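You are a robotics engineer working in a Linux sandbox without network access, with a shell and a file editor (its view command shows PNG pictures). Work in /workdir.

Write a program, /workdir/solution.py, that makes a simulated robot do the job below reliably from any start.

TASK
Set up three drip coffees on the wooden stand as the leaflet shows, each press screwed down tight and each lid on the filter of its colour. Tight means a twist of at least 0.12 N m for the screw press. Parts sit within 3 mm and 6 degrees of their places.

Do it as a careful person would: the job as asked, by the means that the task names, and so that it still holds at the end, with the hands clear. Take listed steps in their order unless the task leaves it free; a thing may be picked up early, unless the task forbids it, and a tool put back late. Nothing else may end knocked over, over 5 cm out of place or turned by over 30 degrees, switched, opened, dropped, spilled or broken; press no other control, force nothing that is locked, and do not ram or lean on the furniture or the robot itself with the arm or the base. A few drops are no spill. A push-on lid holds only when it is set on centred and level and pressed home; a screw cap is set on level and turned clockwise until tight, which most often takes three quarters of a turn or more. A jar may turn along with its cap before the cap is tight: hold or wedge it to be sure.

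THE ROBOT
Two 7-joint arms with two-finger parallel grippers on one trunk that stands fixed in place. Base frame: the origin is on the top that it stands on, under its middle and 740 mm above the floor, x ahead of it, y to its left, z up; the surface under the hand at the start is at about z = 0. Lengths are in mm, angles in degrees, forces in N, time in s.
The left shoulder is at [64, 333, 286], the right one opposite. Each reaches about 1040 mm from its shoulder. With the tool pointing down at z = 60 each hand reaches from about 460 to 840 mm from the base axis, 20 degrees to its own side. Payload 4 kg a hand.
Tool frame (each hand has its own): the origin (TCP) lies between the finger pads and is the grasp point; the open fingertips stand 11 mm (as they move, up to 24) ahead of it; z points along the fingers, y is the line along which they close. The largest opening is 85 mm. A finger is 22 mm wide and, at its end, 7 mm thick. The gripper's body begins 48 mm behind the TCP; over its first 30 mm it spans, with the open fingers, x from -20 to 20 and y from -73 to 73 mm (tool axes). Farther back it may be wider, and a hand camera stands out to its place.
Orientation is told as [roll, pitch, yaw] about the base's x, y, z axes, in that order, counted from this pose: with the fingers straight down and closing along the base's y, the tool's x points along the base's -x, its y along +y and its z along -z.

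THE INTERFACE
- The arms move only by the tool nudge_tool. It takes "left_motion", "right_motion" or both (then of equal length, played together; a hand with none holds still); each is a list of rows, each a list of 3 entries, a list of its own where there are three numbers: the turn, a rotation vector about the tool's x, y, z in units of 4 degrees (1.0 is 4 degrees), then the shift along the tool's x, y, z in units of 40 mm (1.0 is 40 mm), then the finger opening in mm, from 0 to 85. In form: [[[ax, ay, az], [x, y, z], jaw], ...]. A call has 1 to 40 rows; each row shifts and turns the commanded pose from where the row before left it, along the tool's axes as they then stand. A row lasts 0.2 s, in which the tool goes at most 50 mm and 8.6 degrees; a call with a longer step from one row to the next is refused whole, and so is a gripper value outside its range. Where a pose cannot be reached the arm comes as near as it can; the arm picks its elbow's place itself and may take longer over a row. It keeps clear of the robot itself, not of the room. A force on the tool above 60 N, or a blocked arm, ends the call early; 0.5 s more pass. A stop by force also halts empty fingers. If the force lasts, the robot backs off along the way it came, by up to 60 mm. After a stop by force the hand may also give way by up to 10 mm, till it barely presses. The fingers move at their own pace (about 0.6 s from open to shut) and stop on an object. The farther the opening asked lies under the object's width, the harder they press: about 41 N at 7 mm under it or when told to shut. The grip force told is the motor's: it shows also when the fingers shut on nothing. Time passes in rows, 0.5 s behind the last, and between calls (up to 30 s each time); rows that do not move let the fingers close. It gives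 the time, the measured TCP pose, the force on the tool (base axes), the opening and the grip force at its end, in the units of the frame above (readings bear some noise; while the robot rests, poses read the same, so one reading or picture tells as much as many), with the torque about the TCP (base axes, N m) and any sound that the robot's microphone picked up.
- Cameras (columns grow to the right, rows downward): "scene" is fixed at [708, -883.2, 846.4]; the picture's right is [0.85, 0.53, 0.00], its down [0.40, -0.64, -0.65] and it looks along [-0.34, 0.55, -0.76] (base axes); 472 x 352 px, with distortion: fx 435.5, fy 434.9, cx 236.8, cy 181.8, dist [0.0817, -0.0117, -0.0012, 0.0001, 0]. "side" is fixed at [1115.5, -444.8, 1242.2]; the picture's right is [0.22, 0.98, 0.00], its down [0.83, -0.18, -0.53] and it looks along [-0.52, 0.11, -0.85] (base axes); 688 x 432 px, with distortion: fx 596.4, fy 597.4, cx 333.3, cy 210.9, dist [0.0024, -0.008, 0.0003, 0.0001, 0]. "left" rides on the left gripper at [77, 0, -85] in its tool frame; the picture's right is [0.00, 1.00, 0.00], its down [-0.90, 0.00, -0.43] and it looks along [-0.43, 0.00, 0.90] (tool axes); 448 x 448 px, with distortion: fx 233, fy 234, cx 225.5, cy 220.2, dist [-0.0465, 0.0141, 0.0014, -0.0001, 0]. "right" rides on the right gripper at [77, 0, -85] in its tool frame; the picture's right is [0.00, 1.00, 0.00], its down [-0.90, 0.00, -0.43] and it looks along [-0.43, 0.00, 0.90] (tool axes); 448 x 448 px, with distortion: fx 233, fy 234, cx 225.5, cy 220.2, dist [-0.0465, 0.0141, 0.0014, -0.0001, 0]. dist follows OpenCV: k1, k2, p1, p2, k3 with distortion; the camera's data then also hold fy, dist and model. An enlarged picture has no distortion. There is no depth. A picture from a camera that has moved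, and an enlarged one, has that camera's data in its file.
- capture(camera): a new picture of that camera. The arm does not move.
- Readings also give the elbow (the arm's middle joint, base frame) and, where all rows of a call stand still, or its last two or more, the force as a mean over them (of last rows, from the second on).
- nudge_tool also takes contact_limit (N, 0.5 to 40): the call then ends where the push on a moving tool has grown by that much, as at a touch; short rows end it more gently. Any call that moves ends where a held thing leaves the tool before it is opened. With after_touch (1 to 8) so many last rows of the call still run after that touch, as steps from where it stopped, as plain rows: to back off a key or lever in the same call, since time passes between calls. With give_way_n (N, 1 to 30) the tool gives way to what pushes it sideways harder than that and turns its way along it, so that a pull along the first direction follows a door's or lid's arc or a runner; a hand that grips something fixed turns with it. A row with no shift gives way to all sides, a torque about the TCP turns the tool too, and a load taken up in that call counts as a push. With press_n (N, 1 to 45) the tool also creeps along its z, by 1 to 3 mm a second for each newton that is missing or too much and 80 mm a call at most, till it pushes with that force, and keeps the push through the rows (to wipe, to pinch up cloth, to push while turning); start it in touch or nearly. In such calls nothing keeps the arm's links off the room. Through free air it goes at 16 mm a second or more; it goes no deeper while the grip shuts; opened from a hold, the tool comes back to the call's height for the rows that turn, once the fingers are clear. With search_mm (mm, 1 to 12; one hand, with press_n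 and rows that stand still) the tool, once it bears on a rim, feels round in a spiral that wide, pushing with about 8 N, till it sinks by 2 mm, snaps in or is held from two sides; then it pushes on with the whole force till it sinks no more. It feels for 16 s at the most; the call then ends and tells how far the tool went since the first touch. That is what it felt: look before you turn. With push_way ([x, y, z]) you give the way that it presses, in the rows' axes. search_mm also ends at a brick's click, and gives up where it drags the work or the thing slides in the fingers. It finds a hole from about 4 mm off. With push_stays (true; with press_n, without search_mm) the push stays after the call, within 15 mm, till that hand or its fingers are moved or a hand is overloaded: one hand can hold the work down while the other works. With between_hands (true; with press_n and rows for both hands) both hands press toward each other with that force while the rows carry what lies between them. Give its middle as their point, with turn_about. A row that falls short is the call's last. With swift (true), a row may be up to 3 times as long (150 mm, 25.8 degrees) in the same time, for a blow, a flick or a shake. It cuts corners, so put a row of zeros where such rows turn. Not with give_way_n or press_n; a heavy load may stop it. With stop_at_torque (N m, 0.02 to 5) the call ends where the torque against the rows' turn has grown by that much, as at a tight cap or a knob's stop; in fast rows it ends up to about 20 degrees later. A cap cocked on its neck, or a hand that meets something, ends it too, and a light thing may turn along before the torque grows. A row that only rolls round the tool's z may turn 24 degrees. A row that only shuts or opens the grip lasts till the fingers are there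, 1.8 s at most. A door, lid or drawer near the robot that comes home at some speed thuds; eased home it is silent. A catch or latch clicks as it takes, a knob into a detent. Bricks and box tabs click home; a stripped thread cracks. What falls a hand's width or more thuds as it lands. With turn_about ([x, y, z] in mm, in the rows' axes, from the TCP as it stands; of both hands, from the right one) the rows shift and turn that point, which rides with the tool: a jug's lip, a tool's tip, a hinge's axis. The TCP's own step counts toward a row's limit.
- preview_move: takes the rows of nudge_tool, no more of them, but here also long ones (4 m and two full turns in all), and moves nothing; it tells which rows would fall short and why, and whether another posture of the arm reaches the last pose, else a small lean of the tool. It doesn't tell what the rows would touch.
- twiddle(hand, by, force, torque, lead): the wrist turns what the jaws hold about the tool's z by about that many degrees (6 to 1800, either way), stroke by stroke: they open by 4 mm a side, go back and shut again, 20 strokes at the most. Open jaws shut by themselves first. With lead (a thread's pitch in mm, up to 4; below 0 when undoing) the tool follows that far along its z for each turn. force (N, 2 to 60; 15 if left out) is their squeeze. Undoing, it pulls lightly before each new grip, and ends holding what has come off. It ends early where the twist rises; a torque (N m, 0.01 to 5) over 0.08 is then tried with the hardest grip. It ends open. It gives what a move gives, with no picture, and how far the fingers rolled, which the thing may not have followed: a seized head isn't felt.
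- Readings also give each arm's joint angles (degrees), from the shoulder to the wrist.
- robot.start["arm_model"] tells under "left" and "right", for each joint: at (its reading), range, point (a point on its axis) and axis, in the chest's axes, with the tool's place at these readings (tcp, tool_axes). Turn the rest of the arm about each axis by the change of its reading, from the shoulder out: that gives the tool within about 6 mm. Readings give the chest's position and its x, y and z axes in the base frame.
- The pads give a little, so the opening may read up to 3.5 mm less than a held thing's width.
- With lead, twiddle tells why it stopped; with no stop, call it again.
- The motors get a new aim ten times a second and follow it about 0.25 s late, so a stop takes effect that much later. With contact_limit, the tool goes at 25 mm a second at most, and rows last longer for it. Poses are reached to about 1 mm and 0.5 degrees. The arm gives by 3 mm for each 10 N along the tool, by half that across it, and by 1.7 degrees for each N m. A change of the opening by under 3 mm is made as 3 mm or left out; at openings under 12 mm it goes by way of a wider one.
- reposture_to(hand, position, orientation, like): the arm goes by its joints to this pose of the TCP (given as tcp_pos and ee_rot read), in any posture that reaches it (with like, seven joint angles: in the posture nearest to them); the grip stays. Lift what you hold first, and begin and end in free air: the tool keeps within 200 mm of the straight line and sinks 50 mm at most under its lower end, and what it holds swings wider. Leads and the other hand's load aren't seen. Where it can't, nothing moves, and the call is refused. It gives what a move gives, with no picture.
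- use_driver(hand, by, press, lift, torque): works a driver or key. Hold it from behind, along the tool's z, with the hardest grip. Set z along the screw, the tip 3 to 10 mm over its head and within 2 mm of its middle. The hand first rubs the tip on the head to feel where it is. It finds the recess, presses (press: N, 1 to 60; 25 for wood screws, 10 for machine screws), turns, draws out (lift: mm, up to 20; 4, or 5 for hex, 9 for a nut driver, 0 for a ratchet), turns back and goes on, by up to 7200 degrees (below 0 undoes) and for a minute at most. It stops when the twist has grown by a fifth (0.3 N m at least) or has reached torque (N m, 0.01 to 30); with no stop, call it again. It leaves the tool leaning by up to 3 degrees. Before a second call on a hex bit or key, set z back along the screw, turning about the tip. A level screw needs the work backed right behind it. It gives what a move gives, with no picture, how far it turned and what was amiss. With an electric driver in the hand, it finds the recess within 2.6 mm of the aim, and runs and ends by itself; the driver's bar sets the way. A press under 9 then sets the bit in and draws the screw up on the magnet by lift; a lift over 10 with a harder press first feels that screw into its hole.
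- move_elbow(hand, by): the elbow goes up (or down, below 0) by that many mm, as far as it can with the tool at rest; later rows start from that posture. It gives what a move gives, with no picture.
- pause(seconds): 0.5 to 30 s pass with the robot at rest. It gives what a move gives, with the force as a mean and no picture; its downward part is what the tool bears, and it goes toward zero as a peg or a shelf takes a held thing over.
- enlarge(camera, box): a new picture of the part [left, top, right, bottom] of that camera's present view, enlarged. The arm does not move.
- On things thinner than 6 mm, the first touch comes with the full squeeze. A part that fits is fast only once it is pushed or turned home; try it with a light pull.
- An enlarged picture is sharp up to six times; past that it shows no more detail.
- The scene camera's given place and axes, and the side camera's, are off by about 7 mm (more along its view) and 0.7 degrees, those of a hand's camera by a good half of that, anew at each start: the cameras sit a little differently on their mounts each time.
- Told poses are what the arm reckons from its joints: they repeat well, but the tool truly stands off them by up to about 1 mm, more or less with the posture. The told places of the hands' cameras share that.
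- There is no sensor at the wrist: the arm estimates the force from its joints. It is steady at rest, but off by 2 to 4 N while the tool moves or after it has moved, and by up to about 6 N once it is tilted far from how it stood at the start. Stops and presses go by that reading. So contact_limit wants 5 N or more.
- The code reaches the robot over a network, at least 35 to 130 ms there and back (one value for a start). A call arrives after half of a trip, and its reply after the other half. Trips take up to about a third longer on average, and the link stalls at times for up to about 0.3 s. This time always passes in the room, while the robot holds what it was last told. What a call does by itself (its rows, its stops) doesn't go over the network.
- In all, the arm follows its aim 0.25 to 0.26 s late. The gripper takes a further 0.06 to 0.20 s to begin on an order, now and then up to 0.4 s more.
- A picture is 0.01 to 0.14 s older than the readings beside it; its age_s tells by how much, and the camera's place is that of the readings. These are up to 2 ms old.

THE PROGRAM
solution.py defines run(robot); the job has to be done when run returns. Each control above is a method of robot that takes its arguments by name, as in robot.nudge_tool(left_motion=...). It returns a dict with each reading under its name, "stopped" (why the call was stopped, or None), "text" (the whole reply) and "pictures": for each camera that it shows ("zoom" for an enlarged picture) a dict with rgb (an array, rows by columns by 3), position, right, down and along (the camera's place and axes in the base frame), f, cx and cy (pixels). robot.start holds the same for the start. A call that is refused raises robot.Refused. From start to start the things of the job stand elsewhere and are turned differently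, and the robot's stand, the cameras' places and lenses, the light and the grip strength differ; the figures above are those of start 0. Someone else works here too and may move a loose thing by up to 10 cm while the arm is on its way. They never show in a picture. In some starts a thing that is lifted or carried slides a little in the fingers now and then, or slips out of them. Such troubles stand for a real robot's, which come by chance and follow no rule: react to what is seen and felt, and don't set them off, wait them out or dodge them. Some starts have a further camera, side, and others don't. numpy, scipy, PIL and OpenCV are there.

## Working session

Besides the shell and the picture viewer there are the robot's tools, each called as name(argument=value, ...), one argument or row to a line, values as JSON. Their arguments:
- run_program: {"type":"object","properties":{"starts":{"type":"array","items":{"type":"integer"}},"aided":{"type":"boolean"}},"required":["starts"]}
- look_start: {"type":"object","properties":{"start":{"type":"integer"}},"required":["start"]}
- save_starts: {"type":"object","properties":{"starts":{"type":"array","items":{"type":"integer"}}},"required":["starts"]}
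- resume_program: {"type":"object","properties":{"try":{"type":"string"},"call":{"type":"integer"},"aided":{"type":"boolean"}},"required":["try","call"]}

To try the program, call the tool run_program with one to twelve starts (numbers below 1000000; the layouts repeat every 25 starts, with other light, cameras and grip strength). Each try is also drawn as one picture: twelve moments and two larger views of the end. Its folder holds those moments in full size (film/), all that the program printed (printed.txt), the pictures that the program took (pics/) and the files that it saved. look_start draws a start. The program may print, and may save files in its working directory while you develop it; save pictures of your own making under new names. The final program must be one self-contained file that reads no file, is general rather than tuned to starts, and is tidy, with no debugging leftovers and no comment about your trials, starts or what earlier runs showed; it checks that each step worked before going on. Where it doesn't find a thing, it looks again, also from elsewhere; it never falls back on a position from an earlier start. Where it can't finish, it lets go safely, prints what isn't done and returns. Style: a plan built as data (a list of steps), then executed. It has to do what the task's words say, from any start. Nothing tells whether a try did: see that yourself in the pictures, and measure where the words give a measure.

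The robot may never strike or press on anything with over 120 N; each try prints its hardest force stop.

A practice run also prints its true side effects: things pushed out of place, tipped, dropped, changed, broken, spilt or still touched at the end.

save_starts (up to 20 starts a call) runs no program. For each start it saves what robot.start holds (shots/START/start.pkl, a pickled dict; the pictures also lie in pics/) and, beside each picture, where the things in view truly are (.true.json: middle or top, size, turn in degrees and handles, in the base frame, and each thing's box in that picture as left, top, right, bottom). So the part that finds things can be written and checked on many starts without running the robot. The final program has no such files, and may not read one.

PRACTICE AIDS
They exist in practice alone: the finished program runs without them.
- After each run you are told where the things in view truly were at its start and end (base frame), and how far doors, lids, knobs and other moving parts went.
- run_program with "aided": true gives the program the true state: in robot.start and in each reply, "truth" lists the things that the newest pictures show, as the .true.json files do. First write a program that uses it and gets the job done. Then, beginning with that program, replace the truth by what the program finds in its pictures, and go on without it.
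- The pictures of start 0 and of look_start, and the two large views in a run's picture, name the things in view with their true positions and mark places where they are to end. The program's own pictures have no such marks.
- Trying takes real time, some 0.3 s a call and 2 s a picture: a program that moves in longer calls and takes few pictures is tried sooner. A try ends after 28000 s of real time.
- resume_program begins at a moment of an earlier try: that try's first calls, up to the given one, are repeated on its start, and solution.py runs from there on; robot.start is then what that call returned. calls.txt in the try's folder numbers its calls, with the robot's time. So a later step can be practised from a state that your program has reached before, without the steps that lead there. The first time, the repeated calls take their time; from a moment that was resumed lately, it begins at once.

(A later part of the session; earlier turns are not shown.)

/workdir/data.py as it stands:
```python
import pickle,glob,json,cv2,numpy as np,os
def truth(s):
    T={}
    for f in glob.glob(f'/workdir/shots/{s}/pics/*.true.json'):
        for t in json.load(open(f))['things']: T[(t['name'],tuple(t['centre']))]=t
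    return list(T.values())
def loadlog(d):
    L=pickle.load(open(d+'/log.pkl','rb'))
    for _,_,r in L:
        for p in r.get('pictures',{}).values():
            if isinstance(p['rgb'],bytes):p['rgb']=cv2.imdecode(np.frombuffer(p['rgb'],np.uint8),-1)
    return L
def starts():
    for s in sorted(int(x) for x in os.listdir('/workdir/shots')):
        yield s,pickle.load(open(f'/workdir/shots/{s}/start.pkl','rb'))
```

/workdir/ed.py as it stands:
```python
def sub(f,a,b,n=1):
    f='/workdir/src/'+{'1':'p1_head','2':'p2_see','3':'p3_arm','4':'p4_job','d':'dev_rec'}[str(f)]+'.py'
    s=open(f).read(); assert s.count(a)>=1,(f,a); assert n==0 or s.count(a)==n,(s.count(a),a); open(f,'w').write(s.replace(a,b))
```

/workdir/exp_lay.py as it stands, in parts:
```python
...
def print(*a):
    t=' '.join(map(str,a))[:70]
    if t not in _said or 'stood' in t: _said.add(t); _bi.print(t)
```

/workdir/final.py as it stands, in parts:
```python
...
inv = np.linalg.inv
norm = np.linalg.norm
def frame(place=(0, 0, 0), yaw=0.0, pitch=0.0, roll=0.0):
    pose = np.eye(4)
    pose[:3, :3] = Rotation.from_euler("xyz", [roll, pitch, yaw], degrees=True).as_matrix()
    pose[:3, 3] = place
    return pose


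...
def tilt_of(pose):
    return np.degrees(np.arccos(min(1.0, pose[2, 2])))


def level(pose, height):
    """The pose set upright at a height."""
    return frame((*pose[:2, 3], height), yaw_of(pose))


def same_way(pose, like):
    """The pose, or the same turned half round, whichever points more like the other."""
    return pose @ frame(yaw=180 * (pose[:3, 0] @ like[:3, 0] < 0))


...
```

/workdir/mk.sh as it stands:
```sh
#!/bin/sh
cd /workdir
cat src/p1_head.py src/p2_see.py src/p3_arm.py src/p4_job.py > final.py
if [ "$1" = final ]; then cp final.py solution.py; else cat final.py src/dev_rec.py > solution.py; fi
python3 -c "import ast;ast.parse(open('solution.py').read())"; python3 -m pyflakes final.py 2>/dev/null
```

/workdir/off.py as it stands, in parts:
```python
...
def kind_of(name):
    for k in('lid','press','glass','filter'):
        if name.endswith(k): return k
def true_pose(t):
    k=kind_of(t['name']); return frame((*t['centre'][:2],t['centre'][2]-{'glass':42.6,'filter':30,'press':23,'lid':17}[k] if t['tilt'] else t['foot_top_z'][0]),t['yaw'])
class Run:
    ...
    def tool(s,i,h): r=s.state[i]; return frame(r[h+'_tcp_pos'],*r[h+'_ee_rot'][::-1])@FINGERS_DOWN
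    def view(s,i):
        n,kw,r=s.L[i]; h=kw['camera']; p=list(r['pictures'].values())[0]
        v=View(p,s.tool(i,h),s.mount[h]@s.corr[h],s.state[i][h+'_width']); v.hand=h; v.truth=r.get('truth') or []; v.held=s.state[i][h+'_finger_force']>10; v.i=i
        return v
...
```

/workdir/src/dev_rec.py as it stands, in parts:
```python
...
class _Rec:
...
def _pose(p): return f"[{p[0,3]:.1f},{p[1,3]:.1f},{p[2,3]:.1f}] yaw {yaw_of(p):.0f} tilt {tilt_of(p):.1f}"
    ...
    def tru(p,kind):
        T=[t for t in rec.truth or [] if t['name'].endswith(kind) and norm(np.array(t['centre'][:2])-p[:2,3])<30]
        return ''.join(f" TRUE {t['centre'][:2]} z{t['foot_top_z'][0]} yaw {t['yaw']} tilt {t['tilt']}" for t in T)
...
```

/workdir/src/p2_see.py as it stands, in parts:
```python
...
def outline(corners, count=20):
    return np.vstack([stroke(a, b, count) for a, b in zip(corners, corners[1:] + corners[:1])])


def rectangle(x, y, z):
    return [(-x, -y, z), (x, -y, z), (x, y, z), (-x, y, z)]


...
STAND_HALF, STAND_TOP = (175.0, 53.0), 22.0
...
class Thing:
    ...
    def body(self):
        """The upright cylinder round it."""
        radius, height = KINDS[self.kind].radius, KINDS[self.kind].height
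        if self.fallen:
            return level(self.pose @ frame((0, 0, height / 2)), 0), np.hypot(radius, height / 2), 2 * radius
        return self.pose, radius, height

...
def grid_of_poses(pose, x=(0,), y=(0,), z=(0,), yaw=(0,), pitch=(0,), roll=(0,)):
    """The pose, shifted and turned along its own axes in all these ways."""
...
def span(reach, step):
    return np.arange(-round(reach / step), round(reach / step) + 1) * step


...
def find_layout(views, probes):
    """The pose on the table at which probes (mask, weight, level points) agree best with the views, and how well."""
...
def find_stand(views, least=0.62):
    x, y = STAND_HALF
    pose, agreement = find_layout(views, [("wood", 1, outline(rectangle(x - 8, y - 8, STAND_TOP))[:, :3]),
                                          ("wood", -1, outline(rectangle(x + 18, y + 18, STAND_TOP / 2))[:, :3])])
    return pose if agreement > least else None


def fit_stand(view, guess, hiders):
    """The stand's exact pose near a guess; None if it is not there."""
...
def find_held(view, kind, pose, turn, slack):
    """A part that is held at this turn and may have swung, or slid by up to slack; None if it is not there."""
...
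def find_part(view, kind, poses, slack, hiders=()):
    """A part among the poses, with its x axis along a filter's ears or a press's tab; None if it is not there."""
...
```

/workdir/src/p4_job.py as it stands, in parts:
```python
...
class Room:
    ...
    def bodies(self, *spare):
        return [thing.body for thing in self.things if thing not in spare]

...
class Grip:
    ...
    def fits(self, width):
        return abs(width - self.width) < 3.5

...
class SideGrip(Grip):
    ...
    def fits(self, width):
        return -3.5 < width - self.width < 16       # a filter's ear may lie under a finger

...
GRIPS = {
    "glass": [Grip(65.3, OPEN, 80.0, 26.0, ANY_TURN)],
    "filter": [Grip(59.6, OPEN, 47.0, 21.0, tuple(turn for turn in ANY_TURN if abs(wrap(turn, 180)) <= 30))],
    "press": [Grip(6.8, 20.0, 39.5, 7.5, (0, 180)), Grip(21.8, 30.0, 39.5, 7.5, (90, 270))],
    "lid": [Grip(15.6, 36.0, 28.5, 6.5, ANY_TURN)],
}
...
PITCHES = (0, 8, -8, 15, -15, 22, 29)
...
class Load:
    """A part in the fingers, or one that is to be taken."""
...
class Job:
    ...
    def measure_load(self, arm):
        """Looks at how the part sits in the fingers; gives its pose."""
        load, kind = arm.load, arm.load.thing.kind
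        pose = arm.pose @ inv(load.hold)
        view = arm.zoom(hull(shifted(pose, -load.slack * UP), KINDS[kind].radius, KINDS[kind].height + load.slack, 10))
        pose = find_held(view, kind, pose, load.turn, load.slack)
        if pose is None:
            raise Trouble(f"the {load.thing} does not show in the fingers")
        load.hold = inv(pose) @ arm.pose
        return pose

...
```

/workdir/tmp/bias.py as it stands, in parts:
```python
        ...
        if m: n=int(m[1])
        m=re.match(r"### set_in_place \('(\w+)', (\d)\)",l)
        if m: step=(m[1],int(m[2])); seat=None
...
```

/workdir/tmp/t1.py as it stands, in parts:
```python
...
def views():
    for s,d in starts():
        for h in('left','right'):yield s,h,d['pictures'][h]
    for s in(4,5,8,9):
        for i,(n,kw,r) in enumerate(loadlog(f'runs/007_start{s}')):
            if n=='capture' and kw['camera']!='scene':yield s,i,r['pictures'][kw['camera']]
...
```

```bash
cd /workdir && sed -i 's/; python3 -m pyflakes.*//' mk.sh && cat > tmp/e2.py <<'E'
import sys; sys.path.insert(0,'/workdir')
from ed import sub
sub(2,'''def find_stand(views, least=0.62):
    x, y = STAND_HALF
    pose, agreement = find_layout(views, [("wood", 1, outline(rectangle(x - 8, y - 8, STAND_TOP))[:, :3]),
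                                          ("wood", -1, outline(rectangle(x + 18, y + 18, STAND_TOP / 2))[:, :3])])
    return pose if agreement > least else None
''','''def find_stand(views):
    """The stand's likeliest pose, and how well it agrees with the views."""
    x, y = STAND_HALF
    return find_layout(views, [("wood", 1, outline(rectangle(x - 8, y - 8, STAND_TOP))[:, :3]),
                               ("wood", -1, outline(rectangle(x + 18, y + 18, STAND_TOP / 2))[:, :3])])
''')
sub(2,'''    """The stand's exact pose near a guess; None if it is not there."""''','''    """The stand's exact pose near a guess, and the share of its edges that agree."""''')
sub(2,'''    if len(edges) < 60:
        return None
''','''    if len(edges) < 60:
        return guess, 0.0
''')
sub(2,'return level(pose, 0) if agreement > 0.45 else None','return level(pose, 0), agreement')
sub(4,'''                room.stand = find_stand(views)
''','''                pose, agreement = find_stand(views)
                room.stand = pose if agreement > 0.62 else None
''')
sub(4,'''            for guess in (same_way(find_stand(views, -1), room.stand), room.stand):
                carried = [(guess @ inv(room.stand) @ thing.pose, *thing.body[1:]) for thing in placed]
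                pose = fit_stand(views[-1], guess, carried + room.bodies(*placed))
                if pose is not None:
                    for thing in placed:
                        thing.pose = pose @ inv(room.stand) @ thing.pose
                    room.stand = pose
                    return
''','''            fits = []
            for guess in (room.stand, same_way(find_stand(views)[0], room.stand)):
                carried = [(guess @ inv(room.stand) @ thing.pose, *thing.body[1:]) for thing in placed]
                fits.append(fit_stand(views[-1], guess, carried + room.bodies(*placed)))
            pose, agreement = max(fits, key=lambda fit: fit[1])
            if agreement > 0.45:
                for thing in placed:
                    thing.pose = pose @ inv(room.stand) @ thing.pose
                room.stand = pose
                return
''')
sub('d',"lambda a,r:None if r is None else _pose(r)+tru(r,'stand'))","lambda a,r:_pose(r[0])+f' agree {r[1]:.2f}'+tru(r[0],'stand'))")
E
python3 tmp/e2.py && ./mk.sh && cat off.py
```

```text
"""offline helpers: views of a logged run with truth"""
import sys,re,glob; sys.path.insert(0,'/workdir')
from final import *
from data import loadlog
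def kind_of(name):
    for k in('lid','press','glass','filter'):
        if name.endswith(k): return k
def true_pose(t):
    k=kind_of(t['name']); return frame((*t['centre'][:2],t['centre'][2]-{'glass':42.6,'filter':30,'press':23,'lid':17}[k] if t['tilt'] else t['foot_top_z'][0]),t['yaw'])
class Run:
    def __init__(s,d):
        s.d=d=d if d.startswith('runs/') else 'runs/'+d; s.L=loadlog(d); st=s.L[0][2]; s.state=[]; rd=dict(st)
        for n,kw,r in s.L: rd={**rd,**{k:v for k,v in r.items() if k.startswith(('left','right'))}}; s.state.append(rd)
        s.mount={h:inv(s.tool(0,h))@camera_pose(st['pictures'][h]) for h in('left','right')}
        s.corr={h:np.eye(4) for h in s.mount}; h=None
        for l in open(d+'/lines.txt'):
            m=re.match(r"### calibrate \('(\w+)",l)
            if m: h=m[1]
            if 'solve_mounting' in l:
                v=[float(x) for x in re.findall(r'-?\d+\.\d*',l)]; s.corr[h]=small_move(np.array(v[:6]))
    def tool(s,i,h): r=s.state[i]; return frame(r[h+'_tcp_pos'],*r[h+'_ee_rot'][::-1])@FINGERS_DOWN
    def view(s,i):
        n,kw,r=s.L[i]; h=kw['camera']; p=list(r['pictures'].values())[0]
        v=View(p,s.tool(i,h),s.mount[h]@s.corr[h],s.state[i][h+'_width']); v.hand=h; v.truth=r.get('truth') or []; v.held=s.state[i][h+'_finger_force']>10; v.i=i
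        return v
    def zooms(s): return [i for i,(n,_,_) in enumerate(s.L) if n=='enlarge']
def draw(view,sets,k=2):
    im=cv2.resize(view.rgb[...,::-1],None,fx=k,fy=k,interpolation=cv2.INTER_CUBIC).copy()
    for pts,col in sets:
        for p in (view.project(pts)+.5)*k-.5: cv2.circle(im,tuple(np.round(p*8).astype(int).tolist()),8,col,-1,cv2.LINE_AA,3)
    cv2.putText(im,str(getattr(view,'i','')),(4,18),0,.6,(0,0,255),2)
    return im
def sheet(ims,cols=3,f='/workdir/tmp/o.png'):
    ims=list(ims)
    while len(ims)%cols: ims.append(ims[0]*0)
    cv2.imwrite(f,np.vstack([np.hstack(ims[k:k+cols]) for k in range(0,len(ims),cols)]))
```

```bash
cd /workdir && cat > tmp/held.py <<'E'
import sys,time; sys.path.insert(0,'/workdir')
from off import *
R=Run('032_start135'); v=R.view(59); t=time.time()
p=find_part(v,'filter',grid_of_poses(frame((83.8,-101.2,0),-32),span(26,1),span(26,1),span(14,2)),np.array([20,20,10,1.5,1.5,.01])); print('calib',None if p is None else p[:3,3].round(1),time.time()-t)
errs={}
for d in sys.argv[1:]:
    R=Run(d); lines=open(R.d+'/lines.txt').read().split('\n'); n=0; first=True
    for j,l in enumerate(lines):
        m=re.match(r'(\d+) ',l)
        if m: n=int(m[1])
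        m=re.match(r"### set_in_place \('(\w+)'",l)
        if m: kind=m[1]
        if '# measure_load' in l or 'does not show in the fingers' in l:
            if kind=='press': continue
            v=R.view(n); T=[t for t in v.truth if kind_of(t['name'])==kind and norm(np.array(t['centre'][:2])-v.tool[:2,3])<40 and t['centre'][2]>40]
            if not T: continue
            T=true_pose(max(T,key=lambda t:t['centre'][2])); pitch=np.degrees(np.arcsin(-v.tool[2,0]*-1))
            hold=min((GRIPS[kind][0].hold(p) for p in PITCHES),key=lambda h:tilt_of(v.tool@inv(h)))
            load=Load(Thing(kind,'',np.eye(4)),GRIPS[kind][0],hold,0); nom=v.tool@inv(hold)
            p=find_held(v,kind,nom,0,load.slack)
            e=None if p is None else p[:3,3]-T[:3,3]
            if e is None or abs(e).max()>1.6 or abs(T[2,3]-nom[2,3])>8: print(d,n,kind,'slack %.0f slid %.0f'%(load.slack,nom[2,3]-T[2,3]),None if e is None else e.round(1),flush=True)
            errs.setdefault(kind,[]).append(e)
print({k:len(v) for k,v in errs.items()})
E
python3 tmp/held.py $(cd runs; ls -d 032_* 031_*)
```

```text
calib [  99.7 -109.9   -2.6] 1.0245130062103271
031_start103 92 glass slack 31 slid 2 [-0.7 -1.7  0.5]
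032_start128 194 filter slack 34 slid 29 [-1.1  0.3 -0.3]
{'glass': 69, 'filter': 70, 'lid': 66}
```

```bash
cd /workdir; rm -rf src_033; cp -r src src_033
```

```text
(no output)
```

run_program(
  starts=[135,130,128,150,151,152,154,156,158,159,161,162],
  aided=true,
)

```text
start 135: the program ran to its end; ended at 1286 s after 799 calls; force stops 0; side effects: none; picture: runs/033_start135/film.png
truly, at the start (base frame, mm): coffee stand middle [363.0, -179.0, 11.0], turned -44.0 degrees; milk glass middle [408.0, -37.0, 43.0], turned -142.0 degrees; red drip filter middle [192.0, 16.0, 30.0], turned 94.0 degrees; red filter lid middle [693.0, -475.0, 17.0], turned -48.0 degrees; milk glass middle [350.0, -368.0, 43.0], turned 44.0 degrees; gold drip filter middle [309.0, 183.0, 30.0], turned -40.0 degrees; gold filter lid middle [489.0, -407.0, 17.0], turned -100.0 degrees; milk glass middle [520.0, -129.0, 43.0], turned -38.0 degrees; teal drip filter middle [90.0, -108.0, 30.0], turned 148.0 degrees; teal filter lid middle [552.0, -538.0, 17.0], turned -22.0 degrees; screw press middle [592.0, -199.0, 23.0], turned -13.0 degrees; screw press middle [751.0, -250.0, 23.0], turned 44.0 degrees; screw press middle [645.0, -301.0, 23.0], turned 49.0 degrees; leaflet middle [661.0, 60.0, 133.0], turned -45.0 degrees
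truly, at the end (base frame, mm): coffee stand middle [363.0, -179.0, 11.0], turned -45.0 degrees; milk glass middle [280.0, -98.0, 53.0], turned -177.0 degrees; red drip filter middle [280.0, -98.0, 119.0], turned 135.0 degrees; red filter lid middle [280.0, -97.0, 160.0], turned 11.0 degrees; milk glass middle [444.0, -259.0, 53.0], turned 39.0 degrees; gold drip filter middle [362.0, -178.0, 119.0], turned -45.0 degrees; gold filter lid middle [362.0, -178.0, 160.0], turned -52.0 degrees; milk glass middle [363.0, -178.0, 53.0], turned -67.0 degrees; teal drip filter middle [445.0, -259.0, 119.0], turned 134.0 degrees; teal filter lid middle [445.0, -259.0, 160.0], turned 5.0 degrees; screw press middle [280.0, -98.0, 133.0], turned 106.0 degrees; screw press middle [445.0, -259.0, 133.0], turned 44.0 degrees; screw press middle [362.0, -178.0, 133.0], turned 136.0 degrees
All three coffees are set up.

start 130: the program ran to its end; ended at 1487 s after 896 calls; force stops 0; side effects: none; picture: runs/033_start130/film.png
truly, at the start (base frame, mm): coffee stand middle [428.0, -214.0, 11.0], turned 53.0 degrees; milk glass middle [262.0, 21.0, 43.0], turned 165.0 degrees; red drip filter middle [125.0, -7.0, 30.0], turned -79.0 degrees; red filter lid middle [639.0, -222.0, 17.0], turned 111.0 degrees; milk glass middle [376.0, 16.0, 43.0], turned 27.0 degrees; gold drip filter middle [80.0, 181.0, 30.0], turned -125.0 degrees; gold filter lid middle [722.0, -92.0, 17.0], turned 48.0 degrees; milk glass middle [627.0, 145.0, 43.0], turned 87.0 degrees; teal drip filter middle [169.0, -181.0, 30.0], turned 25.0 degrees; teal filter lid middle [621.0, 20.0, 17.0], turned -63.0 degrees; screw press middle [781.0, 21.0, 23.0], turned -12.0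 degrees; screw press middle [487.0, 82.0, 23.0], turned 135.0 degrees; screw press middle [749.0, 197.0, 23.0], turned 22.0 degrees; leaflet middle [395.0, 311.0, 133.0], turned 0.0 degrees
truly, at the end (base frame, mm): coffee stand middle [429.0, -214.0, 11.0], turned 53.0 degrees; milk glass middle [428.0, -214.0, 53.0], turned 101.0 degrees; red drip filter middle [359.0, -306.0, 119.0], turned -128.0 degrees; red filter lid middle [359.0, -306.0, 160.0], turned 96.0 degrees; milk glass middle [358.0, -306.0, 53.0], turned -41.0 degrees; gold drip filter middle [428.0, -214.0, 119.0], turned -128.0 degrees; gold filter lid middle [428.0, -214.0, 160.0], turned 48.0 degrees; milk glass middle [498.0, -122.0, 53.0], turned 34.0 degrees; teal drip filter middle [498.0, -122.0, 119.0], turned 52.0 degrees; teal filter lid middle [499.0, -123.0, 160.0], turned -64.0 degrees; screw press middle [498.0, -122.0, 133.0], turned -23.0 degrees; screw press middle [359.0, -306.0, 133.0], turned -158.0 degrees; screw press middle [428.0, -214.0, 133.0], turned -52.0 degrees; leaflet middle [395.0, 311.0, 133.0], turned 0.0 degrees
set glass 3 in place: the glass is not where it was
set filter 3 in place: the left arm was stopped: stopped in row 9 (left hand): the held thing left the tool; the commanded pose is now the measured one
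set filter 3 in place: the left arm was stopped: stopped in row 4 (left hand): the held thing left the tool; the commanded pose is now the measured one
All three coffees are set up.

start 128: the program ran to its end; ended at 1318 s after 829 calls; force stops 0; side effects: none; picture: runs/033_start128/film.png
truly, at the start (base frame, mm): coffee stand middle [289.0, -135.0, 11.0], turned -45.0 degrees; milk glass middle [424.0, 83.0, 43.0], turned 44.0 degrees; red drip filter middle [113.0, 47.0, 30.0], turned -34.0 degrees; red filter lid middle [640.0, -192.0, 17.0], turned -139.0 degrees; milk glass middle [330.0, 149.0, 43.0], turned -146.0 degrees; gold drip filter middle [200.0, 239.0, 30.0], turned -64.0 degrees; gold filter lid middle [438.0, -104.0, 17.0], turned -40.0 degrees; milk glass middle [515.0, -12.0, 43.0], turned 59.0 degrees; teal drip filter middle [359.0, -26.0, 30.0], turned -138.0 degrees; teal filter lid middle [220.0, -274.0, 17.0], turned -124.0 degrees; screw press middle [453.0, -466.0, 23.0], turned 81.0 degrees; screw press middle [449.0, -323.0, 23.0], turned 75.0 degrees; screw press middle [558.0, -87.0, 23.0], turned -41.0 degrees; leaflet middle [555.0, 172.0, 133.0], turned -46.0 degrees
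truly, at the end (base frame, mm): coffee stand middle [289.0, -134.0, 11.0], turned -45.0 degrees; milk glass middle [289.0, -133.0, 53.0], turned -2.0 degrees; red drip filter middle [207.0, -53.0, 119.0], turned 134.0 degrees; red filter lid middle [207.0, -52.0, 160.0], turned -90.0 degrees; milk glass middle [370.0, -214.0, 53.0], turned 153.0 degrees; gold drip filter middle [289.0, -133.0, 119.0], turned -46.0 degrees; gold filter lid middle [289.0, -134.0, 160.0], turned -40.0 degrees; milk glass middle [208.0, -52.0, 53.0], turned 49.0 degrees; teal drip filter middle [369.0, -214.0, 119.0], turned -46.0 degrees; teal filter lid middle [369.0, -214.0, 160.0], turned -109.0 degrees; screw press middle [289.0, -133.0, 133.0], turned -30.0 degrees; screw press middle [369.0, -214.0, 133.0], turned 121.0 degrees; screw press middle [207.0, -53.0, 133.0], turned -27.0 degrees; leaflet middle [555.0, 172.0, 133.0], turned -46.0 degrees
set filter 1 in place: the right arm was stopped: stopped in row 4 (right hand): the held thing left the tool; the commanded pose is now the measured one
All three coffees are set up.

start 150: the program ran to its end; ended at 1334 s after 795 calls; force stops 0; side effects: none; picture: runs/033_start150/film.png
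truly, at the start (base frame, mm): coffee stand middle [367.0, -190.0, 11.0], turned -49.0 degrees; milk glass middle [414.0, 41.0, 43.0], turned -92.0 degrees; red drip filter middle [160.0, 6.0, 30.0], turned -85.0 degrees; red filter lid middle [699.0, -354.0, 17.0], turned 32.0 degrees; milk glass middle [451.0, -110.0, 43.0], turned -48.0 degrees; gold drip filter middle [321.0, 179.0, 30.0], turned 82.0 degrees; gold filter lid middle [515.0, -536.0, 17.0], turned 150.0 degrees; milk glass middle [567.0, -211.0, 43.0], turned 19.0 degrees; teal drip filter middle [105.0, -140.0, 30.0], turned -44.0 degrees; teal filter lid middle [320.0, -446.0, 17.0], turned -150.0 degrees; screw press middle [537.0, -440.0, 23.0], turned 42.0 degrees; screw press middle [669.0, -253.0, 23.0], turned 152.0 degrees; screw press middle [217.0, -393.0, 23.0], turned 49.0 degrees; leaflet middle [661.0, 46.0, 133.0], turned -46.0 degrees
truly, at the end (base frame, mm): coffee stand middle [367.0, -189.0, 11.0], turned -49.0 degrees; milk glass middle [443.0, -275.0, 53.0], turned -141.0 degrees; red drip filter middle [293.0, -101.0, 119.0], turned -50.0 degrees; red filter lid middle [293.0, -101.0, 160.0], turned 77.0 degrees; milk glass middle [292.0, -102.0, 53.0], turned -79.0 degrees; gold drip filter middle [368.0, -189.0, 119.0], turned 130.0 degrees; gold filter lid middle [368.0, -189.0, 160.0], turned -155.0 degrees; milk glass middle [367.0, -189.0, 53.0], turned 1.0 degrees; teal drip filter middle [444.0, -275.0, 119.0], turned -49.0 degrees; teal filter lid middle [444.0, -275.0, 160.0], turned -105.0 degrees; screw press middle [293.0, -101.0, 133.0], turned 101.0 degrees; screw press middle [368.0, -189.0, 133.0], turned -35.0 degrees; screw press middle [444.0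, -275.0, 133.0], turned 157.0 degrees
All three coffees are set up.

start 151: the program ran to its end; ended at 1110 s after 685 calls; force stops 0; side effects: none; picture: runs/033_start151/film.png
truly, at the start (base frame, mm): coffee stand middle [339.0, -184.0, 11.0], turned -46.0 degrees; milk glass middle [346.0, -4.0, 43.0], turned 64.0 degrees; red drip filter middle [200.0, 47.0, 30.0], turned 115.0 degrees; red filter lid middle [737.0, -272.0, 17.0], turned 58.0 degrees; milk glass middle [430.0, -109.0, 43.0], turned -96.0 degrees; gold drip filter middle [173.0, 199.0, 30.0], turned -45.0 degrees; gold filter lid middle [704.0, -452.0, 17.0], turned 154.0 degrees; milk glass middle [413.0, 73.0, 43.0], turned 139.0 degrees; teal drip filter middle [130.0, -178.0, 30.0], turned -118.0 degrees; teal filter lid middle [469.0, -472.0, 17.0], turned -106.0 degrees; screw press middle [527.0, -187.0, 23.0], turned -49.0 degrees; screw press middle [393.0, -381.0, 23.0], turned 142.0 degrees; screw press middle [541.0, -77.0, 23.0], turned 62.0 degrees; leaflet middle [589.0, 130.0, 133.0], turned -47.0 degrees
truly, at the end (base frame, mm): coffee stand middle [339.0, -184.0, 11.0], turned -47.0 degrees; milk glass middle [419.0, -267.0, 53.0], turned 35.0 degrees; red drip filter middle [259.0, -101.0, 119.0], turned 132.0 degrees; red filter lid middle [259.0, -100.0, 160.0], turned 103.0 degrees; milk glass middle [260.0, -101.0, 53.0], turned -129.0 degrees; gold drip filter middle [339.0, -183.0, 119.0], turned -48.0 degrees; gold filter lid middle [338.0, -183.0, 160.0], turned -161.0 degrees; milk glass middle [339.0, -183.0, 53.0], turned 93.0 degrees; teal drip filter middle [419.0, -267.0, 119.0], turned -45.0 degrees; teal filter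 lid middle [469.0, -472.0, 17.0], turned -106.0 degrees; screw press middle [259.0, -101.0, 133.0], turned 132.0 degrees; screw press middle [339.0, -183.0, 133.0], turned -48.0 degrees; screw press middle [573.0, -17.0, 13.0], turned -127.0 degrees; leaflet middle [589.0, 130.0, 133.0], turned -47.0 degrees
set press 1 in place: the right arm was stopped: stopped in row 15 (right hand): the held thing left the tool; the commanded pose is now the measured one
set press 3 in place: no hand gets at the fallen press
set press 3 in place: no hand gets at the fallen press
set press 3 in place: no hand gets at the fallen press
set press 3 in place: no hand gets at the fallen press
set press 3 in place: no hand gets at the fallen press
set press 3 in place: no hand gets at the fallen press
set press 3 in place: no hand gets at the fallen press
set press 3 in place: no hand gets at the fallen press
set press 3 in place: no hand gets at the fallen press
set press 3 in place: no hand gets at the fallen press
Not done: set press 3 in place; screw press 3 tight; set lid 3 in place

start 152: the program ran to its end; ended at 1284 s after 790 calls; force stops 0; side effects: none; picture: runs/033_start152/film.png
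truly, at the start (base frame, mm): coffee stand middle [360.0, -206.0, 11.0], turned -45.0 degrees; milk glass middle [439.0, -130.0, 43.0], turned -134.0 degrees; red drip filter middle [150.0, 98.0, 30.0], turned 29.0 degrees; red filter lid middle [800.0, -186.0, 17.0], turned 61.0 degrees; milk glass middle [483.0, -29.0, 43.0], turned 123.0 degrees; gold drip filter middle [359.0, 57.0, 30.0], turned -19.0 degrees; gold filter lid middle [578.0, -478.0, 17.0], turned -93.0 degrees; milk glass middle [300.0, -389.0, 43.0], turned -118.0 degrees; teal drip filter middle [151.0, -203.0, 30.0], turned 128.0 degrees; teal filter lid middle [552.0, -350.0, 17.0], turned 128.0 degrees; screw press middle [409.0, -414.0, 23.0], turned 31.0 degrees; screw press middle [647.0, -305.0, 23.0], turned -13.0 degrees; screw press middle [742.0, -426.0, 23.0], turned 116.0 degrees; leaflet middle [615.0, 87.0, 133.0], turned -45.0 degrees
truly, at the end (base frame, mm): coffee stand middle [361.0, -204.0, 11.0], turned -45.0 degrees; milk glass middle [360.0, -203.0, 53.0], turned -165.0 degrees; red drip filter middle [279.0, -122.0, 119.0], turned 133.0 degrees; red filter lid middle [279.0, -123.0, 160.0], turned 151.0 degrees; milk glass middle [279.0, -122.0, 53.0], turned 108.0 degrees; gold drip filter middle [361.0, -204.0, 119.0], turned -44.0 degrees; gold filter lid middle [361.0, -204.0, 160.0], turned -48.0 degrees; milk glass middle [443.0, -285.0, 53.0], turned -128.0 degrees; teal drip filter middle [443.0, -285.0, 119.0], turned 135.0 degrees; teal filter lid middle [442.0, -284.0, 160.0], turned 114.0 degrees; screw press middle [361.0, -204.0, 133.0], turned 15.0 degrees; screw press middle [279.0, -122.0, 133.0], turned 164.0 degrees; screw press middle [443.0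, -285.0, 133.0], turned -166.0 degrees
All three coffees are set up.

start 154: the program ran to its end; ended at 1365 s after 805 calls; force stops 0; side effects: none; picture: runs/033_start154/film.png
truly, at the start (base frame, mm): coffee stand middle [289.0, -206.0, 11.0], turned -45.0 degrees; milk glass middle [45.0, -159.0, 43.0], turned 86.0 degrees; red drip filter middle [126.0, -5.0, 30.0], turned 46.0 degrees; red filter lid middle [593.0, -199.0, 17.0], turned -91.0 degrees; milk glass middle [494.0, -342.0, 43.0], turned -12.0 degrees; gold drip filter middle [395.0, -80.0, 30.0], turned -66.0 degrees; gold filter lid middle [491.0, -481.0, 17.0], turned -126.0 degrees; milk glass middle [243.0, -347.0, 43.0], turned 41.0 degrees; teal drip filter middle [300.0, 93.0, 30.0], turned -61.0 degrees; teal filter lid middle [562.0, -407.0, 17.0], turned -45.0 degrees; screw press middle [467.0, -621.0, 23.0], turned -127.0 degrees; screw press middle [290.0, -461.0, 23.0], turned -50.0 degrees; screw press middle [669.0, -421.0, 23.0], turned 171.0 degrees; leaflet middle [636.0, 0.0, 133.0], turned -45.0 degrees
truly, at the end (base frame, mm): coffee stand middle [290.0, -205.0, 11.0], turned -45.0 degrees; milk glass middle [209.0, -124.0, 53.0], turned 118.0 degrees; red drip filter middle [209.0, -124.0, 119.0], turned 134.0 degrees; red filter lid middle [210.0, -124.0, 160.0], turned -46.0 degrees; milk glass middle [289.0, -205.0, 53.0], turned -26.0 degrees; gold drip filter middle [290.0, -206.0, 119.0], turned -46.0 degrees; gold filter lid middle [291.0, -206.0, 160.0], turned -81.0 degrees; milk glass middle [371.0, -287.0, 53.0], turned 37.0 degrees; teal drip filter middle [370.0, -287.0, 119.0], turned -46.0 degrees; teal filter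 lid middle [371.0, -287.0, 160.0], turned -15.0 degrees; screw press middle [290.0, -206.0, 133.0], turned -122.0 degrees; screw press middle [370.0, -287.0, 133.0], turned 119.0 degrees; screw press middle [209.0, -124.0, 133.0], turned -60.0 degrees
All three coffees are set up.

start 156: the program ran to its end; ended at 1310 s after 805 calls; force stops 0; side effects: none; picture: runs/033_start156/film.png
truly, at the start (base frame, mm): coffee stand middle [372.0, -203.0, 11.0], turned -47.0 degrees; milk glass middle [210.0, -217.0, 43.0], turned -174.0 degrees; red drip filter middle [130.0, -82.0, 30.0], turned 126.0 degrees; red filter lid middle [582.0, -217.0, 17.0], turned 43.0 degrees; milk glass middle [735.0, -299.0, 43.0], turned -95.0 degrees; gold drip filter middle [226.0, 105.0, 30.0], turned 23.0 degrees; gold filter lid middle [507.0, -464.0, 17.0], turned -163.0 degrees; milk glass middle [493.0, -14.0, 43.0], turned 45.0 degrees; teal drip filter middle [302.0, -308.0, 30.0], turned 49.0 degrees; teal filter lid middle [642.0, -519.0, 17.0], turned -98.0 degrees; screw press middle [379.0, -420.0, 23.0], turned 63.0 degrees; screw press middle [572.0, -376.0, 23.0], turned 137.0 degrees; screw press middle [431.0, -91.0, 23.0], turned -156.0 degrees; leaflet middle [631.0, 71.0, 133.0], turned -46.0 degrees
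truly, at the end (base frame, mm): coffee stand middle [372.0, -202.0, 11.0], turned -48.0 degrees; milk glass middle [373.0, -203.0, 53.0], turned 177.0 degrees; red drip filter middle [295.0, -118.0, 119.0], turned 131.0 degrees; red filter lid middle [295.0, -118.0, 160.0], turned 73.0 degrees; milk glass middle [451.0, -287.0, 53.0], turned -112.0 degrees; gold drip filter middle [373.0, -204.0, 119.0], turned -48.0 degrees; gold filter lid middle [373.0, -204.0, 160.0], turned -132.0 degrees; milk glass middle [295.0, -119.0, 53.0], turned 9.0 degrees; teal drip filter middle [451.0, -287.0, 119.0], turned 131.0 degrees; teal filter lid middle [452.0, -287.0, 160.0], turned -83.0 degrees; screw press middle [451.0, -287.0, 133.0], turned -78.0 degrees; screw press middle [373.0, -204.0, 133.0], turned 178.0 degrees
All three coffees are set up.

start 158: the program ran to its end; ended at 1324 s after 819 calls; force stops 0; side effects: none; picture: runs/033_start158/film.png
truly, at the start (base frame, mm): coffee stand middle [302.0, -123.0, 11.0], turned -45.0 degrees; milk glass middle [285.0, 71.0, 43.0], turned -42.0 degrees; red drip filter middle [161.0, 196.0, 30.0], turned 33.0 degrees; red filter lid middle [485.0, -486.0, 17.0], turned -130.0 degrees; milk glass middle [130.0, -193.0, 43.0], turned -38.0 degrees; gold drip filter middle [395.0, 19.0, 30.0], turned -108.0 degrees; gold filter lid middle [509.0, -277.0, 17.0], turned -130.0 degrees; milk glass middle [241.0, -433.0, 43.0], turned -126.0 degrees; teal drip filter middle [106.0, 86.0, 30.0], turned -132.0 degrees; teal filter lid middle [613.0, -227.0, 17.0], turned -165.0 degrees; screw press middle [271.0, -340.0, 23.0], turned -49.0 degrees; screw press middle [386.0, -360.0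, 23.0], turned -74.0 degrees; screw press middle [765.0, -266.0, 23.0], turned -139.0 degrees; leaflet middle [577.0, 141.0, 133.0], turned -43.0 degrees
truly, at the end (base frame, mm): coffee stand middle [303.0, -123.0, 11.0], turned -45.0 degrees; milk glass middle [223.0, -41.0, 53.0], turned -45.0 degrees; red drip filter middle [223.0, -41.0, 119.0], turned -46.0 degrees; red filter lid middle [223.0, -40.0, 160.0], turned -54.0 degrees; milk glass middle [304.0, -124.0, 53.0], turned -74.0 degrees; gold drip filter middle [304.0, -123.0, 119.0], turned -46.0 degrees; gold filter lid middle [304.0, -122.0, 160.0], turned -85.0 degrees; milk glass middle [385.0, -205.0, 53.0], turned -97.0 degrees; teal drip filter middle [385.0, -204.0, 119.0], turned 135.0 degrees; teal filter lid middle [385.0, -204.0, 160.0], turned -165.0 degrees; screw press middle [304.0, -123.0, 133.0], turned 44.0 degrees; screw press middle [223.0, -41.0, 133.0], turned -17.0 degrees; screw press middle [385.0, -204.0, 133.0], turned 179.0 degrees; leaflet middle [577.0, 141.0, 133.0], turned -43.0 degrees
calibrate the right camera: the teal filter is not where it was
All three coffees are set up.

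start 159: the program ran to its end; ended at 1351 s after 847 calls; force stops 0; side effects: none; picture: runs/033_start159/film.png
truly, at the start (base frame, mm): coffee stand middle [297.0, -211.0, 11.0], turned -44.0 degrees; milk glass middle [506.0, -121.0, 43.0], turned -121.0 degrees; red drip filter middle [149.0, 47.0, 30.0], turned -47.0 degrees; red filter lid middle [579.0, -524.0, 17.0], turned 10.0 degrees; milk glass middle [415.0, -46.0, 43.0], turned -47.0 degrees; gold drip filter middle [330.0, 44.0, 30.0], turned 36.0 degrees; gold filter lid middle [319.0, -543.0, 17.0], turned -37.0 degrees; milk glass middle [546.0, -352.0, 43.0], turned 91.0 degrees; teal drip filter middle [19.0, -152.0, 30.0], turned -60.0 degrees; teal filter lid middle [289.0, -414.0, 17.0], turned -53.0 degrees; screw press middle [228.0, -328.0, 23.0], turned -24.0 degrees; screw press middle [648.0, -282.0, 23.0], turned 45.0 degrees; screw press middle [461.0, -210.0, 23.0], turned -4.0 degrees; leaflet middle [573.0, 65.0, 133.0], turned -45.0 degrees
truly, at the end (base frame, mm): coffee stand middle [298.0, -211.0, 11.0], turned -44.0 degrees; milk glass middle [299.0, -211.0, 53.0], turned -162.0 degrees; red drip filter middle [215.0, -130.0, 119.0], turned -45.0 degrees; red filter lid middle [216.0, -130.0, 160.0], turned 70.0 degrees; milk glass middle [216.0, -131.0, 53.0], turned -49.0 degrees; gold drip filter middle [299.0, -211.0, 119.0], turned -45.0 degrees; gold filter lid middle [300.0, -211.0, 160.0], turned 38.0 degrees; milk glass middle [380.0, -290.0, 53.0], turned 74.0 degrees; teal drip filter middle [381.0, -291.0, 119.0], turned 135.0 degrees; teal filter lid middle [380.0, -291.0, 160.0], turned -39.0 degrees; screw press middle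 [381.0, -291.0, 133.0], turned -61.0 degrees; screw press middle [215.0, -130.0, 133.0], turned 105.0 degrees; screw press middle [299.0, -211.0, 133.0], turned 1.0 degrees; leaflet middle [573.0, 65.0, 133.0], turned -45.0 degrees
set glass 1 in place: the glass is not where it was
All three coffees are set up.

start 161: the program ran to its end; ended at 1337 s after 800 calls; force stops 0; side effects: none; picture: runs/033_start161/film.png
truly, at the start (base frame, mm): coffee stand middle [360.0, -206.0, 11.0], turned -45.0 degrees; milk glass middle [405.0, 17.0, 43.0], turned -113.0 degrees; red drip filter middle [208.0, 34.0, 30.0], turned 112.0 degrees; red filter lid middle [793.0, -250.0, 17.0], turned -53.0 degrees; milk glass middle [556.0, -403.0, 43.0], turned -124.0 degrees; gold drip filter middle [332.0, 207.0, 30.0], turned -177.0 degrees; gold filter lid middle [448.0, -501.0, 17.0], turned 100.0 degrees; milk glass middle [393.0, -411.0, 43.0], turned 34.0 degrees; teal drip filter middle [101.0, -187.0, 30.0], turned 59.0 degrees; teal filter lid middle [572.0, -603.0, 17.0], turned -104.0 degrees; screw press middle [506.0, -155.0, 23.0], turned -125.0 degrees; screw press middle [680.0, -378.0, 23.0], turned -166.0 degrees; screw press middle [625.0, -204.0, 23.0], turned -156.0 degrees; leaflet middle [636.0, 87.0, 133.0], turned -44.0 degrees
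truly, at the end (base frame, mm): coffee stand middle [361.0, -205.0, 11.0], turned -45.0 degrees; milk glass middle [280.0, -123.0, 53.0], turned -146.0 degrees; red drip filter middle [280.0, -124.0, 119.0], turned 134.0 degrees; red filter lid middle [280.0, -123.0, 160.0], turned 52.0 degrees; milk glass middle [362.0, -204.0, 53.0], turned -117.0 degrees; gold drip filter middle [362.0, -204.0, 119.0], turned 134.0 degrees; gold filter lid middle [362.0, -204.0, 160.0], turned 144.0 degrees; milk glass middle [442.0, -286.0, 53.0], turned 24.0 degrees; teal drip filter middle [441.0, -286.0, 119.0], turned 134.0 degrees; teal filter lid middle [442.0, -286.0, 160.0], turned -75.0 degrees; screw press middle [362.0, -204.0, 133.0], turned 120.0 degrees; screw press middle [441.0, -286.0, 133.0], turned 165.0 degrees; screw press middle [280.0, -124.0, 133.0], turned -77.0 degrees
All three coffees are set up.

start 162: the program ran to its end; ended at 1306 s after 806 calls; force stops 0; side effects: none; picture: runs/033_start162/film.png
truly, at the start (base frame, mm): coffee stand middle [376.0, -210.0, 11.0], turned -49.0 degrees; milk glass middle [393.0, 55.0, 43.0], turned -103.0 degrees; red drip filter middle [218.0, 26.0, 30.0], turned -104.0 degrees; red filter lid middle [649.0, -324.0, 17.0], turned -40.0 degrees; milk glass middle [293.0, -324.0, 43.0], turned 52.0 degrees; gold drip filter middle [288.0, 198.0, 30.0], turned -69.0 degrees; gold filter lid middle [488.0, -491.0, 17.0], turned 162.0 degrees; milk glass middle [539.0, -191.0, 43.0], turned -58.0 degrees; teal drip filter middle [135.0, -176.0, 30.0], turned -111.0 degrees; teal filter lid middle [609.0, -431.0, 17.0], turned -51.0 degrees; screw press middle [371.0, -400.0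, 23.0], turned 93.0 degrees; screw press middle [783.0, -360.0, 23.0], turned 172.0 degrees; screw press middle [519.0, -80.0, 23.0], turned -179.0 degrees; leaflet middle [653.0, 53.0, 133.0], turned -40.0 degrees
truly, at the end (base frame, mm): coffee stand middle [376.0, -209.0, 11.0], turned -49.0 degrees; milk glass middle [300.0, -121.0, 53.0], turned -133.0 degrees; red drip filter middle [300.0, -121.0, 119.0], turned -50.0 degrees; red filter lid middle [300.0, -120.0, 160.0], turned 5.0 degrees; milk glass middle [453.0, -295.0, 53.0], turned 20.0 degrees; gold drip filter middle [376.0, -208.0, 119.0], turned -50.0 degrees; gold filter lid middle [376.0, -207.0, 160.0], turned -168.0 degrees; milk glass middle [376.0, -208.0, 53.0], turned -73.0 degrees; teal drip filter middle [452.0, -294.0, 119.0], turned -50.0 degrees; teal filter lid middle [453.0, -294.0, 160.0], turned -37.0 degrees; screw press middle [376.0, -208.0, 133.0], turned -50.0 degrees; screw press middle [452.0, -294.0, 133.0], turned 162.0 degrees; screw press middle [300.0, -121.0, 133.0], turned -64.0 degrees
set glass 3 in place: the glass is not where it was
All three coffees are set up.
```

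```bash
cd /workdir; diff -r src src_033 && echo same; python3 tmp/offs.py $(cd runs; ls -d 033_*) | tail -16; grep -n "TROUBLE\|find_fallen\|stand_up" runs/033_start151/lines.txt | cut -c1-170 | head -20
```

```text
same
033_start128 stand [ 289. -134.] -45.0 | -0.3,+0.7 -0.3,-0.7 -1.0,+0.0 | -0.7,+0.7 -0.7,+0.7 +0.0,+0.0 | -1.2,+0.7 -1.9,-0.0 -1.9,-0.0
033_start130 stand [ 429. -214.] 53.0 | -1.2,+1.3 -0.6,+0.5 -0.6,+0.5 | -0.6,+0.8 -0.6,+0.8 -0.6,+0.8 | -0.0,+0.3 -0.0,+0.3 -0.2,-1.1
033_start135 stand [ 363. -179.] -45.0 | -1.0,-1.4 -1.0,-1.4 -1.7,-0.7 | -0.7,+0.7 -1.4,+0.0 -1.4,+0.0 | -1.2,+0.7 -0.4,+1.4 -0.4,+1.4
033_start150 stand [ 367. -189.] -49.0 | +0.1,+0.5 +0.0,+1.9 +0.0,+1.9 | +0.0,+0.0 +0.7,+0.8 +0.7,+0.8 | -0.2,+0.9 +0.4,+1.7 +0.4,+1.7
033_start151 stand [ 339. -184.] -47.0 | +0.4,-1.2 -0.3,-1.9 -1.0,-1.2 | -0.7,+0.7 -0.7,+0.7 -1.4,-0.0 | +0.3,+1.9 +0.3,+1.9
033_start152 stand [ 361. -204.] -45.0 | -1.0,+0.0 -1.0,+0.0 -0.3,-0.7 | -1.4,+0.0 +0.0,+0.0 +0.0,+0.0 | +0.3,+0.7 +0.3,+0.7 -1.2,+0.7
033_start154 stand [ 290. -205.] -45.0 | +0.4,+0.0 +0.4,+0.0 +1.2,+0.7 | -0.7,-0.7 +0.7,-0.7 +1.4,-0.0 | +0.3,-0.7 -0.4,-1.4 +0.3,-0.7
033_start156 stand [ 372. -202.] -48.0 | +1.8,-1.7 +1.1,-1.0 +1.1,-1.0 | +1.4,+0.1 +2.2,-0.6 +2.2,-0.6 | +1.0,+1.8 +1.0,+1.8 +1.7,+2.6
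033_start158 stand [ 303. -123.] -45.0 | +0.4,+1.4 +0.4,+1.4 -0.3,+2.1 | +1.4,-0.0 +0.7,+0.7 +0.0,+1.4 | +1.0,-0.0 +0.3,+0.7 +0.3,+0.7
033_start159 stand [ 298. -211.] -44.0 | +0.4,+0.6 -1.0,+0.6 -0.3,+1.3 | +0.7,+0.7 +0.7,+0.7 +1.4,+1.4 | -1.1,+0.1 +0.3,+0.1 -0.4,-0.6
033_start161 stand [ 361. -205.] -45.0 | -0.3,+0.7 +0.4,+0.0 -0.3,+0.7 | +0.0,+1.4 +0.0,+1.4 +0.0,+1.4 | -0.4,-0.0 -1.2,-0.7 -0.4,-0.0
033_start162 stand [ 376. -209.] -49.0 | -1.3,+0.4 -1.3,+0.4 -2.0,+1.0 | -0.8,+0.7 -0.8,+0.7 -1.5,+1.3 | +0.4,+1.7 -1.0,+1.6 -0.3,+2.3
glass 36 mean [-0.12  0.4 ] sd [0.83 0.82] p50 1.0 p90 1.8 max 2.5
drip filter 36 mean [-0.13  0.36] sd [0.82 0.96] p50 1.1 p90 1.9 max 2.2
lid 35 mean [-0.19  0.52] sd [1.   1.01] p50 1.4 p90 2.2 max 3.1
345:### TROUBLE the right arm was stopped: stopped in row 15 (right hand): the held thing left the tool; the commanded pose is now the measured one
357:  # find_fallen press at [750. -34.] None
366:  # find_fallen press at [406. 198.] None
405:  # find_fallen press at [-18.  66.] None
415:  # find_fallen press at [-100. -252.] None
429:  # find_fallen press at [510.  80.] None
433:  # find_fallen press at [570.   8.] [573.6,-17.0,13.6] yaw 143 tilt 113.9 TRUE [573.0, -17.0] z-19.0 yaw -127.0 tilt 116
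807:## stand_up press [556.8,-4.3,22.9] yaw 143 tilt 113.9
808:### TROUBLE no hand gets at the fallen press
811:## stand_up press [556.8,-4.3,22.9] yaw 143 tilt 113.9
812:### TROUBLE no hand gets at the fallen press
815:## stand_up press [556.8,-4.3,22.9] yaw 143 tilt 113.9
816:### TROUBLE no hand gets at the fallen press
819:## stand_up press [556.8,-4.3,22.9] yaw 143 tilt 113.9
820:### TROUBLE no hand gets at the fallen press
823:## stand_up press [556.8,-4.3,22.9] yaw 143 tilt 113.9
824:### TROUBLE no hand gets at the fallen press
827:## stand_up press [556.8,-4.3,22.9] yaw 143 tilt 113.9
828:### TROUBLE no hand gets at the fallen press
831:## stand_up press [556.8,-4.3,22.9] yaw 143 tilt 113.9
```

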